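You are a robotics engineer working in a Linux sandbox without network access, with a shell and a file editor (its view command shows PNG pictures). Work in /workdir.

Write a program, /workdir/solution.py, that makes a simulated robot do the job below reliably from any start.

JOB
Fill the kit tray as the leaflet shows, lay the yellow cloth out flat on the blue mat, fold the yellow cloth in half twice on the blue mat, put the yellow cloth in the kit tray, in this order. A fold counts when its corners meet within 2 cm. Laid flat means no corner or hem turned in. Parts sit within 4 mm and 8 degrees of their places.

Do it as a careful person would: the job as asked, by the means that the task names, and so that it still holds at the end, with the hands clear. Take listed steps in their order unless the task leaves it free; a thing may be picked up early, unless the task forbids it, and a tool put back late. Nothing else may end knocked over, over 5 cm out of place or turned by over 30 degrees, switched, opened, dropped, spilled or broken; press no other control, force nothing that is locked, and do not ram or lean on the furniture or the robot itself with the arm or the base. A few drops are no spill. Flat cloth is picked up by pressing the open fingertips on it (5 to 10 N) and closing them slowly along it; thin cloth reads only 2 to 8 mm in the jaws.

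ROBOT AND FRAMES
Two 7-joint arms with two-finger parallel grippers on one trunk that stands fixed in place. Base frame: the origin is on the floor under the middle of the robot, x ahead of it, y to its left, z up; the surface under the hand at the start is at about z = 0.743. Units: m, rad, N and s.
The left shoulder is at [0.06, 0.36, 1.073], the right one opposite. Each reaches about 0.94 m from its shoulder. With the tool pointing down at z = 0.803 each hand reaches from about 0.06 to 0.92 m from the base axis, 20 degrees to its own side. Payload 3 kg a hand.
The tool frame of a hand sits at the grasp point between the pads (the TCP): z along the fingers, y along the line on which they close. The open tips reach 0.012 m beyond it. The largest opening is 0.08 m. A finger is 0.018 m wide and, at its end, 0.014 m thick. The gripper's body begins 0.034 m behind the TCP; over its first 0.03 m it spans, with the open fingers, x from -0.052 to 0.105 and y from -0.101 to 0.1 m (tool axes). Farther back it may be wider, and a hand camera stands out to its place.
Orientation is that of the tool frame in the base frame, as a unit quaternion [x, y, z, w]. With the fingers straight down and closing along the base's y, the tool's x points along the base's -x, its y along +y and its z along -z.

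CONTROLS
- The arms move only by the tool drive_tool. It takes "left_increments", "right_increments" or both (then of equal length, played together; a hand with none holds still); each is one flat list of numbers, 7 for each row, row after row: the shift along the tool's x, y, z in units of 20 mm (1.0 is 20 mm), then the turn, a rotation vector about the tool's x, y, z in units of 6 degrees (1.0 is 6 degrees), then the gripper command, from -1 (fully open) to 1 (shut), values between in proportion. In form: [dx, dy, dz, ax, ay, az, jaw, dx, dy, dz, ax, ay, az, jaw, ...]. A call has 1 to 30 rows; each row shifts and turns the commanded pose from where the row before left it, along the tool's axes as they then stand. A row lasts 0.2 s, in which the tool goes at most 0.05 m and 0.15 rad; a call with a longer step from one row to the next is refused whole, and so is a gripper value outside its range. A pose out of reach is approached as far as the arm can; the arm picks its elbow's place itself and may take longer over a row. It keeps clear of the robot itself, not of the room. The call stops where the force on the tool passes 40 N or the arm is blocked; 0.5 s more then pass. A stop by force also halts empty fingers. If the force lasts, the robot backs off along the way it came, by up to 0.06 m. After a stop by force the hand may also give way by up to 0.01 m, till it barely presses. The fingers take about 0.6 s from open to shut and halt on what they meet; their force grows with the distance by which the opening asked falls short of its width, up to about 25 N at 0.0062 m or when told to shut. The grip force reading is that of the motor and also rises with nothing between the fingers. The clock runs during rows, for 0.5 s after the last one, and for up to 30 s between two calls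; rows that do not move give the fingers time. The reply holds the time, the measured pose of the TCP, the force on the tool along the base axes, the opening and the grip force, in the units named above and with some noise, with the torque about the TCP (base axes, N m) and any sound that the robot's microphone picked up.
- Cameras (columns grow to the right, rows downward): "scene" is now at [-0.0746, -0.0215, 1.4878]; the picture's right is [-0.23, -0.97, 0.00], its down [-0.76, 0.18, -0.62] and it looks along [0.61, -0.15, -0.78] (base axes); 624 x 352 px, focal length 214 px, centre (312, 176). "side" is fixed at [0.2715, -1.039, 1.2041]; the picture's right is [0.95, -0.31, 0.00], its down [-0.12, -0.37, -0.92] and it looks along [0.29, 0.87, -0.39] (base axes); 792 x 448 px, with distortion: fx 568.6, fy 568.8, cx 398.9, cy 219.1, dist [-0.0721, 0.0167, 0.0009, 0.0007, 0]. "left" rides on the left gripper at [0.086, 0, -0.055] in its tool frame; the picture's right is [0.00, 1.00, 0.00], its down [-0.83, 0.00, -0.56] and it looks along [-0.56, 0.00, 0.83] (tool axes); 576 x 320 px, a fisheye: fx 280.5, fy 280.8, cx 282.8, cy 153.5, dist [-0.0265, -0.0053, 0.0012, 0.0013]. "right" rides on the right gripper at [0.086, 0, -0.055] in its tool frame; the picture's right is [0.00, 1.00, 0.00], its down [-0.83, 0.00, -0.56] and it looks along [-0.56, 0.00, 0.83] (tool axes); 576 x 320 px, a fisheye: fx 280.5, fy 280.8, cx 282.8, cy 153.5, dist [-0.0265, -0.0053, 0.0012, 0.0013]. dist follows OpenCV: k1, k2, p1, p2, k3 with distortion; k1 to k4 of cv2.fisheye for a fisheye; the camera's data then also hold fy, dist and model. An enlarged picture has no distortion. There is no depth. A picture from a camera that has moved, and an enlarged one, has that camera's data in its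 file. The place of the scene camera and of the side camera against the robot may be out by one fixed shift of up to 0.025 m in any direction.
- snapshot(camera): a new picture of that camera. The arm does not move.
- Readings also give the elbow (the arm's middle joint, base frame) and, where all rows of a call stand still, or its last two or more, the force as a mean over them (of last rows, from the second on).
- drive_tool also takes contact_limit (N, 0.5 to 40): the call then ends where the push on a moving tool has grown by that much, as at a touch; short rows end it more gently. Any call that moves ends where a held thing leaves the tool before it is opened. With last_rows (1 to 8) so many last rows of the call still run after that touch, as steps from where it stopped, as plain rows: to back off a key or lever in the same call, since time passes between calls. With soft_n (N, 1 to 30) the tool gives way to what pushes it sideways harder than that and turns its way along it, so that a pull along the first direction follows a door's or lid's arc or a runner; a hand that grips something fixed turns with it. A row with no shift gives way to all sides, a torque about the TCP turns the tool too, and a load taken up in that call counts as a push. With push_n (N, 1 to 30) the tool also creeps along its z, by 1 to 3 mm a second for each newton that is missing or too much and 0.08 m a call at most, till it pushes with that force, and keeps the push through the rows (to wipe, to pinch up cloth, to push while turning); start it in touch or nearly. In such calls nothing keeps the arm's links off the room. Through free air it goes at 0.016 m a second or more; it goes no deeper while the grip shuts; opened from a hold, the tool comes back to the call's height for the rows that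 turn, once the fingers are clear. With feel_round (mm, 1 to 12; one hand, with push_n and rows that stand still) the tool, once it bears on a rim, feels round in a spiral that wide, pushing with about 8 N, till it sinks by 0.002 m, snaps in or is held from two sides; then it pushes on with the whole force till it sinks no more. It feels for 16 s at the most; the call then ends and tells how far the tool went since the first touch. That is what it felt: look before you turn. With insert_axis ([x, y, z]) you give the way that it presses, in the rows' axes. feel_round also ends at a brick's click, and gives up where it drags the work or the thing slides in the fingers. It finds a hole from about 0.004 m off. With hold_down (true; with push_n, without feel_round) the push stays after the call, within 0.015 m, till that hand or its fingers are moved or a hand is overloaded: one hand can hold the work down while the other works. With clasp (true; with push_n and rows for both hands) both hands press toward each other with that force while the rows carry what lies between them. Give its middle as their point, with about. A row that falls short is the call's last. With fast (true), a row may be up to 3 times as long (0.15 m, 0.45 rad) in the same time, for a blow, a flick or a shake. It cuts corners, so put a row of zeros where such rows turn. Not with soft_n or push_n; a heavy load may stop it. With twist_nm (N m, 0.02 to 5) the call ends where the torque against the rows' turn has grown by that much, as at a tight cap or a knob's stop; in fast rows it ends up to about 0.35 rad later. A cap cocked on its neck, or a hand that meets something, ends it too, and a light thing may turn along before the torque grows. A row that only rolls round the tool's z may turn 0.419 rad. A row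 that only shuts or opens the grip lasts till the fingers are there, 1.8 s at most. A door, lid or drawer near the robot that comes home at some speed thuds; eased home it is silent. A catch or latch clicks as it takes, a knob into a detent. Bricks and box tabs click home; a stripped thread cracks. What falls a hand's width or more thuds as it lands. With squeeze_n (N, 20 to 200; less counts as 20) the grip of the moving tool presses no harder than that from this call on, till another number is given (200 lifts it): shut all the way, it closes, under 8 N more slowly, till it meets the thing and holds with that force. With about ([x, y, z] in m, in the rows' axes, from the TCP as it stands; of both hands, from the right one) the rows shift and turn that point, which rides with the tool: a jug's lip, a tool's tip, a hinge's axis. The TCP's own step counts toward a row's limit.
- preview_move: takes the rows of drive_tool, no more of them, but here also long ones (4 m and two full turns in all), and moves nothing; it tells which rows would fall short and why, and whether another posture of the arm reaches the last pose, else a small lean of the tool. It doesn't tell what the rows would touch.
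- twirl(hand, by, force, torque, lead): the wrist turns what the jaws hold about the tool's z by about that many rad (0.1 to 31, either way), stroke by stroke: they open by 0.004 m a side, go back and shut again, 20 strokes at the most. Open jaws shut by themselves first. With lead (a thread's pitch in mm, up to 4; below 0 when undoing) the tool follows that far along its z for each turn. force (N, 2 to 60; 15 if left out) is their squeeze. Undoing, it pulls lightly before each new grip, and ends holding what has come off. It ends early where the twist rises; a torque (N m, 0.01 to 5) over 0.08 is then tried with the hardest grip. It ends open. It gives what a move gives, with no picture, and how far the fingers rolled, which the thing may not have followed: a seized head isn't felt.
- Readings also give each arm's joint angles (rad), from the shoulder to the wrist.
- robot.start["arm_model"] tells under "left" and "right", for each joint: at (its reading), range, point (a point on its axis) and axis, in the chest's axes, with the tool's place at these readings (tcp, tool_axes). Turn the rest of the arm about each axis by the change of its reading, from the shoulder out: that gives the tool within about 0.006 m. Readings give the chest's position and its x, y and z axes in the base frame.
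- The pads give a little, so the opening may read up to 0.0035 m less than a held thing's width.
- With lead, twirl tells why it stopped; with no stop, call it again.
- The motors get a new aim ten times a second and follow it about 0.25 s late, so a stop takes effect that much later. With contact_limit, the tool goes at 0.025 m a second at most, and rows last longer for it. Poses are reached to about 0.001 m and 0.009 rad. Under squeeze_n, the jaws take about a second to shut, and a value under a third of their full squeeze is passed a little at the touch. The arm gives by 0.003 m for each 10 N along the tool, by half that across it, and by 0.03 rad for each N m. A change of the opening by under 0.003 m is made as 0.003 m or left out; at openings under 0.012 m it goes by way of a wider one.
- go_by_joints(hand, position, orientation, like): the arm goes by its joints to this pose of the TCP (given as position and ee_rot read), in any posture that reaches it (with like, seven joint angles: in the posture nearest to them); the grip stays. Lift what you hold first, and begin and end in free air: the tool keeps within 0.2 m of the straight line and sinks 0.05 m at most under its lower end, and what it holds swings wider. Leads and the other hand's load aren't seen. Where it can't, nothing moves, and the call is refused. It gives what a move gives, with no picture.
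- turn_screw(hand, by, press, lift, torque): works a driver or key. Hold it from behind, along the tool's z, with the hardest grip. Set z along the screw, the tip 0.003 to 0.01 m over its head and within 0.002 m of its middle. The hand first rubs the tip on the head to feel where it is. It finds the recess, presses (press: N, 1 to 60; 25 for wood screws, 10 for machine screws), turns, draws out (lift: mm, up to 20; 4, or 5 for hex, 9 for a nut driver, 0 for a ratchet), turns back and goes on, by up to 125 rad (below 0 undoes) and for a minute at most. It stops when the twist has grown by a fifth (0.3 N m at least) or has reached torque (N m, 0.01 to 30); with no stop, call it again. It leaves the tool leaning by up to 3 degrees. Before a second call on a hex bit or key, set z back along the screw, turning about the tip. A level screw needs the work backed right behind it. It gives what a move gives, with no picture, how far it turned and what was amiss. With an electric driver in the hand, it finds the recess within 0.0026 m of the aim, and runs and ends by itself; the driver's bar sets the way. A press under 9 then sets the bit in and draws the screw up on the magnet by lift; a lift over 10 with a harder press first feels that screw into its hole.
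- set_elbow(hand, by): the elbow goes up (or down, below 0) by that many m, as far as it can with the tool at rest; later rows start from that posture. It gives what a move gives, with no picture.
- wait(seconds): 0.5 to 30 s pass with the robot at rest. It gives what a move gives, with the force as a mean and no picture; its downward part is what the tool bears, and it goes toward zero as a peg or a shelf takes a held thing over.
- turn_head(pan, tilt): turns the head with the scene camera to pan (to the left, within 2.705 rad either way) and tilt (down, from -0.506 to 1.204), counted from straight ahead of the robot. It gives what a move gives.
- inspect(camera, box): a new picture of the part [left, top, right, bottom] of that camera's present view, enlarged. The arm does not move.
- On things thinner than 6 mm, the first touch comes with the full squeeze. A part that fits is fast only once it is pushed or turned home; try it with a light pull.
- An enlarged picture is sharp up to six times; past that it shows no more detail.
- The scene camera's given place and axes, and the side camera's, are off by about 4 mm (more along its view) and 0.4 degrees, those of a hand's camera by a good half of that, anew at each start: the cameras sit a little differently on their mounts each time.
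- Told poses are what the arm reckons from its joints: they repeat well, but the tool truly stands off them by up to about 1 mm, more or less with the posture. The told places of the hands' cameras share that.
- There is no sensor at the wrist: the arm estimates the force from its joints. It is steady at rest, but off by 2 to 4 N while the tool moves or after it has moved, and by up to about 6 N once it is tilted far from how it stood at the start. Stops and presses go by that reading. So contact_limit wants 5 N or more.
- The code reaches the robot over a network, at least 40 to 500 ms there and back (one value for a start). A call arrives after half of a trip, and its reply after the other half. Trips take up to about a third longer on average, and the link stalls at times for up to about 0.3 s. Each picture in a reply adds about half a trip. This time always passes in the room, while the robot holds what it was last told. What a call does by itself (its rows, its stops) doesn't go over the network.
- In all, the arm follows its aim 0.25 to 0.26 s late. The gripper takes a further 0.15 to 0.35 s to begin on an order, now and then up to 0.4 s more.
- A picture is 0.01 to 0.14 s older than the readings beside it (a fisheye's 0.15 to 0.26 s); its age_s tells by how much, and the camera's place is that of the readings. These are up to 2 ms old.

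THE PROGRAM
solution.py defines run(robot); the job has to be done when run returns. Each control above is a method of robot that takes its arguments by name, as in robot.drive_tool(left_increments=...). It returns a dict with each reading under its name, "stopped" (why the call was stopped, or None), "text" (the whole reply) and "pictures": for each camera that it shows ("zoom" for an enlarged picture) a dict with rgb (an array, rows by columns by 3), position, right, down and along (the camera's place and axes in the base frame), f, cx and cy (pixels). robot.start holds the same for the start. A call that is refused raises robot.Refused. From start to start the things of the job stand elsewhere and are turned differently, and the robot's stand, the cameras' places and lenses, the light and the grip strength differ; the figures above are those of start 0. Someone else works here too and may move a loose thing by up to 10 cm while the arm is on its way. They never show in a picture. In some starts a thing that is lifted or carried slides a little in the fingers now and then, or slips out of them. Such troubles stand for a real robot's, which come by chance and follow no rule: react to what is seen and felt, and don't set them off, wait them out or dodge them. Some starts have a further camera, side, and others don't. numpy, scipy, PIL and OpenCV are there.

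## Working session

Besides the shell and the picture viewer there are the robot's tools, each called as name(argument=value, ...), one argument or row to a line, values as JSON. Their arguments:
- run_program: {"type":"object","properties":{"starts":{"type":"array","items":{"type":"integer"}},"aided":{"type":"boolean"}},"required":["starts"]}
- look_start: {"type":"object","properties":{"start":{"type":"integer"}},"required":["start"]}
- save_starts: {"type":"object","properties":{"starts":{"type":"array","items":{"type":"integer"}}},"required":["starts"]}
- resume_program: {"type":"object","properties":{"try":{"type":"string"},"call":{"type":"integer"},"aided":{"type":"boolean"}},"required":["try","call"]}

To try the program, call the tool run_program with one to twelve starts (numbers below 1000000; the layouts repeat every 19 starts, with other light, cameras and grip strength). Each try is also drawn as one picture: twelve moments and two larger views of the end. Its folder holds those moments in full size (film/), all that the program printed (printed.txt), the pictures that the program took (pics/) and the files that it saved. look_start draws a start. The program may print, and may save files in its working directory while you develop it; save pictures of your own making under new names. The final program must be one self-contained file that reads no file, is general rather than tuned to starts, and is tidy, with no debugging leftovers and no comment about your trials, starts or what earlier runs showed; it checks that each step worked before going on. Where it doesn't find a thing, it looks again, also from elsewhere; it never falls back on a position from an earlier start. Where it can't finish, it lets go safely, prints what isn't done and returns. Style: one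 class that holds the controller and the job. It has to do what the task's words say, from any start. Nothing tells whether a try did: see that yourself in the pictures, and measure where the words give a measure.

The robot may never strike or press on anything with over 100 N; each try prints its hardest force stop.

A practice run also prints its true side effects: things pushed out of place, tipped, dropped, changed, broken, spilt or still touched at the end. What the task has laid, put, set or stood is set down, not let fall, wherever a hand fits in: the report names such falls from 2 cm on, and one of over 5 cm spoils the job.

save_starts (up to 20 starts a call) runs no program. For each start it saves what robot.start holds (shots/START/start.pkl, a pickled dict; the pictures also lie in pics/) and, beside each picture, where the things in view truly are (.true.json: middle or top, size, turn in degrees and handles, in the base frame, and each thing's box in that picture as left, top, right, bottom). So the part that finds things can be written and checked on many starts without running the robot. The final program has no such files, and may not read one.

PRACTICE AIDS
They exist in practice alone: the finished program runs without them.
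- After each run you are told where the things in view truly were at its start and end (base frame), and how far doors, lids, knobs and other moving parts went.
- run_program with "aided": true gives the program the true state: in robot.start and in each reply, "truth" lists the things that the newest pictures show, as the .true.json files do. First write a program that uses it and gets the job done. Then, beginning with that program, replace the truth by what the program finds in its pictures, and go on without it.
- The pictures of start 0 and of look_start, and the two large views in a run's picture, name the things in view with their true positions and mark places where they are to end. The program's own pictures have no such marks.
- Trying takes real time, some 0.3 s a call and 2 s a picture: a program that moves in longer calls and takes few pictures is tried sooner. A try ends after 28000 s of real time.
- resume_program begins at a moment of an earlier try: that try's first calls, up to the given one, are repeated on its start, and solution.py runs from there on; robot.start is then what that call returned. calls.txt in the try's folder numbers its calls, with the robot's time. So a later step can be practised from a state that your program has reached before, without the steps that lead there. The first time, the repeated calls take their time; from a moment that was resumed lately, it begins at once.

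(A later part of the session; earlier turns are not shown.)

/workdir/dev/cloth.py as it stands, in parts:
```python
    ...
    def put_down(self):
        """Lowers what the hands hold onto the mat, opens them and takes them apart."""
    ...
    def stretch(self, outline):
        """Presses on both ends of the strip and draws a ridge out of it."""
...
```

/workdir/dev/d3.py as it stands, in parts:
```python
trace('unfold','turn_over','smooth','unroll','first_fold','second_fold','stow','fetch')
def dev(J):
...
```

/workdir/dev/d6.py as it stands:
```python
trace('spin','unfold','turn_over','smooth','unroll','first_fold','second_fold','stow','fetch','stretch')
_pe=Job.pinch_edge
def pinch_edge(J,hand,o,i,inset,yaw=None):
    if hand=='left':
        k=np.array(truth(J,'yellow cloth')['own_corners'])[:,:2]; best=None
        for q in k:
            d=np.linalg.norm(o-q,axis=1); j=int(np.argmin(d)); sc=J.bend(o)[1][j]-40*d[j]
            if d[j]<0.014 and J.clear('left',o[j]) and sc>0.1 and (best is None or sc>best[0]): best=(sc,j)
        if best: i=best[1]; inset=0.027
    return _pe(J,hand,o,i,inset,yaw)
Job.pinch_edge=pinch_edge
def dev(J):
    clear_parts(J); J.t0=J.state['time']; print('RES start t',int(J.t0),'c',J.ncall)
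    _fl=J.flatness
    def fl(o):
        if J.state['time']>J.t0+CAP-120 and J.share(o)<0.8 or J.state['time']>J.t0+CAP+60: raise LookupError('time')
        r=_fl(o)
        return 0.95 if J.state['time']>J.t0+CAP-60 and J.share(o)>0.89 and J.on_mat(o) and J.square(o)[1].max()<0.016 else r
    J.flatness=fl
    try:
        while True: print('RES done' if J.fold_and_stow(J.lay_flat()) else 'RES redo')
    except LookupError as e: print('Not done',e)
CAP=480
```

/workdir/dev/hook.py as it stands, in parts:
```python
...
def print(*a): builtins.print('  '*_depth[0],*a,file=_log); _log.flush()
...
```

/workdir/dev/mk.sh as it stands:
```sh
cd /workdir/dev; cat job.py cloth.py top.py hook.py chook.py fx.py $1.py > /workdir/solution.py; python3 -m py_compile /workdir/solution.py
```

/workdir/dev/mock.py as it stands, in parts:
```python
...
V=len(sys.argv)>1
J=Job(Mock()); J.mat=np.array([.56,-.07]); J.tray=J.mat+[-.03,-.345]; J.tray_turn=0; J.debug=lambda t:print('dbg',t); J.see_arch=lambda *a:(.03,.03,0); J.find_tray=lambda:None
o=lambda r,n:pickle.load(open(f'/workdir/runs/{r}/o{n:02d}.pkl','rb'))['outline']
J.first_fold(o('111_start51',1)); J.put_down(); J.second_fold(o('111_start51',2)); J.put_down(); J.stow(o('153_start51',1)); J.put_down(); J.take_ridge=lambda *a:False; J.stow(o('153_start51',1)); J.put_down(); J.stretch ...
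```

```bash
cd /workdir; python3 - <<'E'
p='dev/mock.py'; s=open(p).read()
s=s.replace("J.arch_height=lambda *a:(.03,.03)","J.see_arch=lambda *a:(.03,.03,0)")
s=s.replace("; print('ok',","; J.put_down(); J.stretch(o('111_start51',2)); print('ok',")
open(p,'w').write(s)
p='dev/d6.py'; s=open(p).read()
s=s.replace("'stow','fetch')","'stow','fetch','stretch')"); open(p,'w').write(s)
E
python3 dev/mock.py v | tail -25
```

```text
dbg shut
76.4 [0.665 0.041 0.87 ] [ 0.62  -0.097  0.764] {'left': np.float64(0.03), 'right': 0.0035}
79.7 [0.665 0.041 0.87 ] [ 0.49  -0.277  0.824] {'left': np.float64(0.03), 'right': 0.0035}
dbg up
DBG lean 25
82.2 [0.665 0.041 0.87 ] [ 0.49  -0.467  0.764] {'left': np.float64(0.03), 'right': 0.0035}
dbg down
83.5 [0.665 0.041 0.87 ] [ 0.49  -0.474  0.764] {'left': np.float64(0.03), 'right': np.float64(0.04)}
85.2 [0.665 0.041 0.87 ] [ 0.49  -0.474  0.85 ] {'left': np.float64(0.03), 'right': np.float64(0.04)}
89.3 [0.665 0.041 0.87 ] [ 0.617 -0.094  0.759] {'left': np.float64(0.03), 'right': np.float64(0.05399999999999999)}
94.0 [0.665 0.041 0.87 ] [ 0.603 -0.08   0.759] {'left': np.float64(0.03), 'right': np.float64(0.013999999999999999)}
95.9 [0.665 0.041 0.87 ] [ 0.599 -0.076  0.76 ] {'left': np.float64(0.03), 'right': 0.0035}
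dbg shut
97.0 [0.665 0.041 0.87 ] [ 0.599 -0.076  0.764] {'left': np.float64(0.03), 'right': 0.0035}
100.3 [0.665 0.041 0.87 ] [ 0.49  -0.277  0.824] {'left': np.float64(0.03), 'right': 0.0035}
dbg up
DBG lean 25
102.8 [0.665 0.041 0.87 ] [ 0.49  -0.467  0.764] {'left': np.float64(0.03), 'right': 0.0035}
dbg down
104.1 [0.665 0.041 0.87 ] [ 0.49  -0.474  0.764] {'left': np.float64(0.03), 'right': np.float64(0.04)}
105.8 [0.665 0.041 0.87 ] [ 0.49  -0.474  0.85 ] {'left': np.float64(0.03), 'right': np.float64(0.04)}
111.7 [ 0.462 -0.003  0.759] [ 0.647 -0.146  0.759] {'left': np.float64(0.06), 'right': np.float64(0.06)}
113.8 [ 0.458 -0.     0.759] [ 0.651 -0.15   0.759] {'left': np.float64(0.06), 'right': np.float64(0.06)}
114.9 [ 0.458 -0.     0.83 ] [ 0.651 -0.15   0.83 ] {'left': np.float64(0.06), 'right': np.float64(0.06)}
ok 114.89999999999999
```

```bash
cd /workdir; sh dev/mk.sh d6
```

```text
(no output)
```

run_program(
  starts=[101,102,103,104,105,106,107,108,109,110,111,112],
  aided=true,
)

```text
start 101: the program ran to its end; ended at 474 s after 212 calls; force stops 0; side effects: none; picture: runs/156_start101/film.png
truly, at the start (base frame, m): green service fuse middle [0.554, 0.199, 0.765], turned 24.0 degrees; red service fuse middle [0.615, 0.169, 0.765], turned -7.0 degrees; blue service fuse middle [0.499, 0.191, 0.765], turned 0.0 degrees; yellow service fuse middle [0.533, 0.306, 0.765], turned -10.0 degrees; purple tape roll middle [0.673, 0.327, 0.749], turned 97.0 degrees; yellow cloth middle [0.746, 0.254, 0.758], its own corners [[0.816, 0.332, 0.741], [0.744, 0.291, 0.741], [0.62, 0.161, 0.74], [0.775, 0.275, 0.78]], 23% lying open; blue mat top [0.66, -0.07, 0.743], turned -90.0 degrees; kit tray top [0.59, -0.415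, 0.744], turned -90.0 degrees; kit tray middle [0.63, -0.415, 0.76], turned -90.0 degrees
truly, at the end (base frame, m): green service fuse middle [0.644, 0.604, 0.751], turned -90.0 degrees; red service fuse middle [0.591, 0.611, 0.765], turned -65.0 degrees; blue service fuse middle [0.541, 0.607, 0.765], turned -72.0 degrees; yellow service fuse middle [0.48, 0.608, 0.765], turned -96.0 degrees; purple tape roll middle [0.729, 0.608, 0.749], turned 10.0 degrees; yellow cloth middle [0.653, -0.057, 0.748], its own corners [[0.615, 0.07, 0.753], [0.797, -0.079, 0.756], [0.649, -0.232, 0.748], [0.486, -0.002, 0.744]], 66% lying open; blue mat top [0.66, -0.07, 0.743], turned -90.0 degrees; kit tray top [0.59, -0.415, 0.744], turned -90.0 degrees

start 102: the program ran to its end; ended at 450 s after 204 calls; force stops 1, the hardest at 40 N; side effects: none; picture: runs/156_start102/film.png
truly, at the start (base frame, m): green service fuse middle [0.37, 0.237, 0.765], turned 173.0 degrees; red service fuse middle [0.402, 0.105, 0.765], turned 164.0 degrees; blue service fuse middle [0.452, 0.141, 0.765], turned -154.0 degrees; yellow service fuse middle [0.472, 0.047, 0.765], turned -91.0 degrees; purple tape roll middle [0.557, 0.17, 0.749], turned -172.0 degrees; yellow cloth middle [0.681, 0.111, 0.759], its own corners [[0.714, 0.197, 0.741], [0.679, 0.109, 0.74], [0.588, 0.018, 0.744], [0.622, 0.169, 0.742]], 25% lying open; blue mat top [0.56, -0.17, 0.743], turned -90.0 degrees; kit tray top [0.49, -0.515, 0.744], turned -90.0 degrees; kit tray middle [0.53, -0.515, 0.76], turned -90.0 degrees; service kit leaflet middle [0.968, -0.365, 0.873], turned -96.0 degrees
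truly, at the end (base frame, m): green service fuse middle [0.532, 0.476, 0.751], turned 139.0 degrees; red service fuse middle [0.515, 0.511, 0.765], turned 109.0 degrees; blue service fuse middle [0.449, 0.51, 0.765], turned 114.0 degrees; yellow service fuse middle [0.39, 0.509, 0.765], turned -142.0 degrees; purple tape roll middle [0.63, 0.498, 0.749], turned 121.0 degrees; yellow cloth middle [0.562, -0.112, 0.752], its own corners [[0.488, -0.162, 0.744], [0.494, -0.151, 0.759], [0.458, -0.119, 0.744], [0.469, -0.137, 0.752]], 27% lying open; blue mat top [0.56, -0.17, 0.743], turned -90.0 degrees; kit tray top [0.49, -0.515, 0.744], turned -90.0 degrees

start 103: the program ran to its end; ended at 573 s after 244 calls; force stops 0; side effects: none; picture: runs/156_start103/film.png
truly, at the start (base frame, m): green service fuse middle [0.429, 0.2, 0.765], turned -178.0 degrees; red service fuse middle [0.506, 0.205, 0.765], turned 51.0 degrees; blue service fuse middle [0.575, 0.167, 0.765], turned -175.0 degrees; yellow service fuse middle [0.635, 0.261, 0.765], turned 157.0 degrees; purple tape roll middle [0.47, 0.314, 0.749], turned 4.0 degrees; yellow cloth middle [0.723, 0.226, 0.756], its own corners [[0.746, 0.328, 0.741], [0.72, 0.239, 0.74], [0.667, 0.092, 0.741], [0.643, 0.248, 0.76]], 26% lying open; blue mat top [0.61, -0.12, 0.743], turned -90.0 degrees; kit tray top [0.54, -0.465, 0.744], turned -90.0 degrees; kit tray middle [0.58, -0.465, 0.76], turned -90.0 degrees
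truly, at the end (base frame, m): green service fuse middle [0.612, 0.559, 0.765], turned 115.0 degrees; red service fuse middle [0.547, 0.559, 0.765], turned -18.0 degrees; blue service fuse middle [0.487, 0.558, 0.765], turned 115.0 degrees; yellow service fuse middle [0.429, 0.559, 0.765], turned 76.0 degrees; purple tape roll middle [0.728, 0.558, 0.749], turned -93.0 degrees; yellow cloth middle [0.537, -0.453, 0.747], its own corners [[0.469, -0.38, 0.747], [0.468, -0.387, 0.745], [0.47, -0.382, 0.752], [0.471, -0.379, 0.748]], 25% lying open; blue mat top [0.61, -0.12, 0.743], turned -90.0 degrees; kit tray top [0.54, -0.465, 0.744], turned -90.0 degrees; kit tray middle [0.58, -0.465, 0.76], turned -90.0 degrees

start 104: the program ran to its end; ended at 577 s after 239 calls; force stops 0; side effects: none; picture: runs/156_start104/film.png
truly, at the start (base frame, m): green service fuse middle [0.479, 0.261, 0.765], turned -166.0 degrees; red service fuse middle [0.542, 0.485, 0.765], turned -65.0 degrees; blue service fuse middle [0.476, 0.373, 0.765], turned -56.0 degrees; yellow service fuse middle [0.426, 0.331, 0.765], turned 90.0 degrees; purple tape roll middle [0.379, 0.45, 0.749], turned 112.0 degrees; yellow cloth middle [0.679, 0.313, 0.76], its own corners [[0.693, 0.427, 0.741], [0.664, 0.343, 0.741], [0.627, 0.194, 0.744], [0.613, 0.242, 0.741]], 22% lying open; blue mat top [0.56, 0.03, 0.743], turned -90.0 degrees; kit tray top [0.49, -0.315, 0.744], turned -90.0 degrees; kit tray middle [0.53, -0.315, 0.76], turned -90.0 degrees; service kit leaflet middle [0.908, -0.244, 0.873], turned -87.0 degrees
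truly, at the end (base frame, m): green service fuse middle [0.56, 0.708, 0.765], turned 117.0 degrees; red service fuse middle [0.502, 0.708, 0.765], turned -168.0 degrees; blue service fuse middle [0.44, 0.707, 0.765], turned -147.0 degrees; yellow service fuse middle [0.382, 0.706, 0.765], turned 15.0 degrees; purple tape roll middle [0.628, 0.709, 0.749], turned 7.0 degrees; yellow cloth middle [0.486, -0.304, 0.747], its own corners [[0.417, -0.236, 0.745], [0.424, -0.235, 0.754], [0.42, -0.23, 0.745], [0.422, -0.229, 0.745]], 27% lying open; blue mat top [0.56, 0.03, 0.743], turned -90.0 degrees; kit tray top [0.49, -0.315, 0.744], turned -90.0 degrees; kit tray middle [0.53, -0.315, 0.76], turned -90.0 degrees

start 105: the program ran to its end; ended at 533 s after 235 calls; force stops 1, the hardest at 40 N; side effects: none; picture: runs/156_start105/film.png
truly, at the start (base frame, m): green service fuse middle [0.42, 0.114, 0.765], turned -169.0 degrees; red service fuse middle [0.494, 0.118, 0.765], turned -69.0 degrees; blue service fuse middle [0.361, 0.104, 0.765], turned -143.0 degrees; yellow service fuse middle [0.509, 0.245, 0.765], turned 9.0 degrees; purple tape roll middle [0.554, 0.319, 0.749], turned -132.0 degrees; yellow cloth middle [0.698, 0.122, 0.76], its own corners [[0.746, 0.229, 0.741], [0.689, 0.155, 0.741], [0.588, 0.029, 0.744], [0.737, 0.144, 0.788]], 23% lying open; blue mat top [0.56, -0.17, 0.743], turned -90.0 degrees; kit tray top [0.49, -0.515, 0.744], turned -90.0 degrees; kit tray middle [0.53, -0.515, 0.76], turned -90.0 degrees; service kit leaflet middle [0.963, -0.367, 0.873], turned -102.0 degrees
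truly, at the end (base frame, m): green service fuse middle [0.561, 0.507, 0.765], turned 135.0 degrees; red service fuse middle [0.501, 0.509, 0.765], turned -136.0 degrees; blue service fuse middle [0.442, 0.508, 0.765], turned 158.0 degrees; yellow service fuse middle [0.383, 0.508, 0.765], turned -68.0 degrees; purple tape roll middle [0.631, 0.507, 0.749], turned 143.0 degrees; yellow cloth middle [0.489, -0.502, 0.748], its own corners [[0.414, -0.435, 0.745], [0.426, -0.429, 0.753], [0.426, -0.432, 0.759], [0.424, -0.444, 0.763]], 26% lying open; blue mat top [0.56, -0.17, 0.743], turned -90.0 degrees; kit tray top [0.49, -0.515, 0.744], turned -90.0 degrees; kit tray middle [0.53, -0.515, 0.76], turned -90.0 degrees

start 106: the program ran to its end; ended at 457 s after 202 calls; force stops 0; side effects: none; picture: runs/156_start106/film.png
truly, at the start (base frame, m): green service fuse middle [0.496, 0.135, 0.765], turned 11.0 degrees; red service fuse middle [0.49, 0.221, 0.765], turned 76.0 degrees; blue service fuse middle [0.354, 0.121, 0.765], turned 103.0 degrees; yellow service fuse middle [0.403, 0.11, 0.765], turned -31.0 degrees; purple tape roll middle [0.518, 0.352, 0.749], turned 127.0 degrees; yellow cloth middle [0.636, 0.165, 0.758], its own corners [[0.682, 0.262, 0.741], [0.64, 0.187, 0.741], [0.57, 0.045, 0.744], [0.554, 0.148, 0.741]], 22% lying open; blue mat top [0.56, -0.12, 0.743], turned -90.0 degrees; kit tray top [0.49, -0.465, 0.744], turned -90.0 degrees; kit tray middle [0.53, -0.465, 0.76], turned -90.0 degrees
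truly, at the end (base frame, m): green service fuse middle [0.562, 0.557, 0.765], turned -50.0 degrees; red service fuse middle [0.503, 0.559, 0.765], turned 12.0 degrees; blue service fuse middle [0.441, 0.559, 0.765], turned 50.0 degrees; yellow service fuse middle [0.382, 0.556, 0.765], turned -84.0 degrees; purple tape roll middle [0.628, 0.558, 0.749], turned 38.0 degrees; yellow cloth middle [0.498, -0.457, 0.747], its own corners [[0.436, -0.374, 0.749], [0.449, -0.374, 0.746], [0.435, -0.387, 0.745], [0.434, -0.383, 0.749]], 27% lying open; blue mat top [0.56, -0.12, 0.743], turned -90.0 degrees; kit tray top [0.49, -0.465, 0.744], turned -90.0 degrees; kit tray middle [0.53, -0.465, 0.76], turned -90.0 degrees

start 107: the program ran to its end; ended at 612 s after 270 calls; force stops 0; side effects: none; picture: runs/156_start107/film.png
truly, at the start (base frame, m): green service fuse middle [0.69, 0.303, 0.765], turned 58.0 degrees; red service fuse middle [0.561, 0.197, 0.765], turned 121.0 degrees; blue service fuse middle [0.441, 0.405, 0.765], turned -136.0 degrees; yellow service fuse middle [0.658, 0.201, 0.765], turned 131.0 degrees; purple tape roll middle [0.482, 0.228, 0.749], turned 173.0 degrees; yellow cloth middle [0.737, 0.304, 0.759], its own corners [[0.769, 0.417, 0.741], [0.735, 0.335, 0.741], [0.662, 0.188, 0.74], [0.707, 0.302, 0.778]], 22% lying open; blue mat top [0.66, -0.07, 0.743], turned -90.0 degrees; kit tray top [0.59, -0.415, 0.744], turned -90.0 degrees; kit tray middle [0.63, -0.415, 0.76], turned -90.0 degrees; service kit leaflet middle [0.997, -0.299, 0.873], turned -98.0 degrees
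truly, at the end (base frame, m): green service fuse middle [0.669, 0.618, 0.765], turned -45.0 degrees; red service fuse middle [0.603, 0.616, 0.765], turned 39.0 degrees; blue service fuse middle [0.547, 0.615, 0.765], turned 130.0 degrees; yellow service fuse middle [0.486, 0.614, 0.765], turned 55.0 degrees; purple tape roll middle [0.733, 0.615, 0.749], turned 101.0 degrees; yellow cloth middle [0.643, -0.022, 0.754], its own corners [[0.695, -0.145, 0.744], [0.528, 0.001, 0.751], [0.514, -0.001, 0.744], [0.694, -0.145, 0.745]], 36% lying open; blue mat top [0.66, -0.07, 0.743], turned -90.0 degrees; kit tray top [0.59, -0.415, 0.744], turned -90.0 degrees

start 108: the program ran to its end; ended at 550 s after 246 calls; force stops 0; side effects: none; picture: runs/156_start108/film.png
truly, at the start (base frame, m): green service fuse middle [0.515, 0.286, 0.765], turned -145.0 degrees; red service fuse middle [0.493, 0.34, 0.765], turned 35.0 degrees; blue service fuse middle [0.385, 0.276, 0.765], turned 121.0 degrees; yellow service fuse middle [0.453, 0.168, 0.765], turned 53.0 degrees; purple tape roll middle [0.441, 0.429, 0.749], turned -129.0 degrees; yellow cloth middle [0.649, 0.293, 0.757], its own corners [[0.666, 0.389, 0.741], [0.646, 0.3, 0.741], [0.603, 0.157, 0.741], [0.578, 0.321, 0.742]], 26% lying open; blue mat top [0.56, -0.07, 0.743], turned -90.0 degrees; kit tray top [0.49, -0.415, 0.744], turned -90.0 degrees; kit tray middle [0.53, -0.415, 0.76], turned -90.0 degrees
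truly, at the end (base frame, m): green service fuse middle [0.563, 0.615, 0.765], turned 135.0 degrees; red service fuse middle [0.501, 0.615, 0.765], turned -19.0 degrees; blue service fuse middle [0.44, 0.614, 0.765], turned 45.0 degrees; yellow service fuse middle [0.382, 0.613, 0.765], turned -12.0 degrees; purple tape roll middle [0.628, 0.614, 0.749], turned 132.0 degrees; yellow cloth middle [0.488, -0.401, 0.747], its own corners [[0.418, -0.329, 0.75], [0.417, -0.341, 0.762], [0.417, -0.337, 0.747], [0.423, -0.327, 0.748]], 25% lying open; blue mat top [0.56, -0.07, 0.743], turned -90.0 degrees; kit tray top [0.49, -0.415, 0.744], turned -90.0 degrees; kit tray middle [0.53, -0.415, 0.76], turned -90.0 degrees

start 109: the program ran to its end; ended at 460 s after 175 calls; force stops 0; side effects: sk tape on the floor; picture: runs/156_start109/film.png
truly, at the start (base frame, m): green service fuse middle [0.336, 0.154, 0.765], turned 149.0 degrees; red service fuse middle [0.287, 0.209, 0.765], turned -110.0 degrees; blue service fuse middle [0.436, 0.285, 0.765], turned -32.0 degrees; yellow service fuse middle [0.267, 0.127, 0.765], turned 150.0 degrees; purple tape roll middle [0.411, 0.202, 0.749], turned -94.0 degrees; yellow cloth middle [0.586, 0.233, 0.759], its own corners [[0.638, 0.33, 0.741], [0.594, 0.263, 0.74], [0.512, 0.119, 0.741], [0.492, 0.223, 0.741]], 24% lying open; blue mat top [0.46, -0.12, 0.743], turned -90.0 degrees; kit tray top [0.39, -0.465, 0.744], turned -90.0 degrees; service kit leaflet middle [0.838, -0.327, 0.873], turned -79.0 degrees; kit tray middle [0.43, -0.465, 0.76], turned -90.0 degrees
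truly, at the end (base frame, m): green service fuse middle [0.507, 0.562, 0.751], turned -90.0 degrees; red service fuse middle [0.287, 0.209, 0.765], turned -110.0 degrees; blue service fuse middle [0.421, 0.56, 0.765], turned -111.0 degrees; yellow service fuse middle [0.353, 0.562, 0.765], turned 165.0 degrees; purple tape roll middle [0.547, 0.391, 0.009], turned 157.0 degrees; yellow cloth middle [0.509, -0.115, 0.747], its own corners [[0.644, -0.007, 0.744], [0.388, 0.021, 0.748], [0.366, -0.262, 0.744], [0.637, -0.224, 0.744]], 80% lying open; blue mat top [0.46, -0.12, 0.743], turned -90.0 degrees; kit tray top [0.39, -0.465, 0.744], turned -90.0 degrees

start 110: the program ran to its end; ended at 495 s after 220 calls; force stops 0; side effects: none; picture: runs/156_start110/film.png
truly, at the start (base frame, m): green service fuse middle [0.674, 0.309, 0.765], turned 35.0 degrees; red service fuse middle [0.527, 0.264, 0.765], turned 65.0 degrees; blue service fuse middle [0.563, 0.342, 0.765], turned -23.0 degrees; yellow service fuse middle [0.568, 0.479, 0.765], turned -172.0 degrees; purple tape roll middle [0.603, 0.266, 0.749], turned -117.0 degrees; yellow cloth middle [0.792, 0.292, 0.759], its own corners [[0.838, 0.385, 0.741], [0.802, 0.308, 0.74], [0.694, 0.208, 0.741], [0.843, 0.267, 0.741]], 22% lying open; blue mat top [0.66, -0.02, 0.743], turned -90.0 degrees; kit tray top [0.59, -0.365, 0.744], turned -90.0 degrees; kit tray middle [0.63, -0.365, 0.76], turned -90.0 degrees
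truly, at the end (base frame, m): green service fuse middle [0.646, 0.672, 0.751], turned 84.0 degrees; red service fuse middle [0.594, 0.66, 0.765], turned 0.0 degrees; blue service fuse middle [0.54, 0.66, 0.765], turned -109.0 degrees; yellow service fuse middle [0.479, 0.659, 0.765], turned 82.0 degrees; purple tape roll middle [0.726, 0.66, 0.749], turned 163.0 degrees; yellow cloth middle [0.586, -0.373, 0.749], its own corners [[0.511, -0.307, 0.746], [0.519, -0.307, 0.747], [0.513, -0.299, 0.746], [0.511, -0.334, 0.746]], 26% lying open; blue mat top [0.66, -0.02, 0.743], turned -90.0 degrees; kit tray top [0.59, -0.365, 0.744], turned -90.0 degrees; kit tray middle [0.63, -0.365, 0.76], turned -90.0 degrees

start 111: the program ran to its end; ended at 486 s after 193 calls; force stops 0; side effects: none; picture: runs/156_start111/film.png
truly, at the start (base frame, m): green service fuse middle [0.521, 0.247, 0.765], turned 8.0 degrees; red service fuse middle [0.546, 0.29, 0.765], turned 177.0 degrees; blue service fuse middle [0.462, 0.262, 0.765], turned 171.0 degrees; yellow service fuse middle [0.413, 0.237, 0.765], turned -166.0 degrees; purple tape roll middle [0.472, 0.363, 0.749], turned 141.0 degrees; yellow cloth middle [0.732, 0.346, 0.756], its own corners [[0.754, 0.438, 0.741], [0.71, 0.357, 0.741], [0.652, 0.242, 0.741], [0.678, 0.28, 0.777]], 20% lying open; blue mat top [0.61, -0.02, 0.743], turned -90.0 degrees; kit tray top [0.54, -0.365, 0.744], turned -90.0 degrees; kit tray middle [0.58, -0.365, 0.76], turned -90.0 degrees; service kit leaflet middle [0.971, -0.269, 0.873], turned -94.0 degrees
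truly, at the end (base frame, m): green service fuse middle [0.612, 0.658, 0.765], turned -70.0 degrees; red service fuse middle [0.554, 0.659, 0.765], turned 45.0 degrees; blue service fuse middle [0.494, 0.66, 0.765], turned 106.0 degrees; yellow service fuse middle [0.435, 0.659, 0.765], turned 104.0 degrees; purple tape roll middle [0.681, 0.658, 0.749], turned 50.0 degrees; yellow cloth middle [0.648, 0.041, 0.746], its own corners [[0.735, -0.096, 0.744], [0.72, -0.099, 0.746], [0.492, 0.086, 0.746], [0.498, 0.077, 0.744]], 49% lying open; blue mat top [0.61, -0.02, 0.743], turned -90.0 degrees; kit tray top [0.54, -0.365, 0.744], turned -90.0 degrees

start 112: the program ran to its end; ended at 650 s after 295 calls; force stops 6, the hardest at 40 N; side effects: none; picture: runs/156_start112/film.png
truly, at the start (base frame, m): green service fuse middle [0.419, 0.115, 0.765], turned 167.0 degrees; red service fuse middle [0.306, 0.157, 0.765], turned -94.0 degrees; blue service fuse middle [0.479, 0.327, 0.765], turned -166.0 degrees; yellow service fuse middle [0.286, 0.219, 0.765], turned 103.0 degrees; purple tape roll middle [0.36, 0.225, 0.749], turned -71.0 degrees; yellow cloth middle [0.539, 0.237, 0.759], its own corners [[0.542, 0.339, 0.741], [0.524, 0.254, 0.741], [0.486, 0.104, 0.753], [0.591, 0.218, 0.741]], 21% lying open; blue mat top [0.46, -0.12, 0.743], turned -90.0 degrees; kit tray top [0.39, -0.465, 0.744], turned -90.0 degrees; service kit leaflet middle [0.833, -0.389, 0.873], turned -98.0 degrees; kit tray middle [0.43, -0.465, 0.76], turned -90.0 degrees
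truly, at the end (base frame, m): green service fuse middle [0.53, 0.561, 0.765], turned 110.0 degrees; red service fuse middle [0.473, 0.561, 0.765], turned -144.0 degrees; blue service fuse middle [0.413, 0.563, 0.765], turned 107.0 degrees; yellow service fuse middle [0.332, 0.526, 0.751], turned 96.0 degrees; purple tape roll middle [0.6, 0.561, 0.749], turned -137.0 degrees; yellow cloth middle [0.387, -0.457, 0.748], its own corners [[0.322, -0.378, 0.75], [0.333, -0.377, 0.745], [0.314, -0.394, 0.745], [0.317, -0.394, 0.757]], 26% lying open; blue mat top [0.46, -0.12, 0.743], turned -90.0 degrees; kit tray top [0.39, -0.465, 0.744], turned -90.0 degrees; kit tray middle [0.43, -0.465, 0.76], turned -90.0 degrees
```

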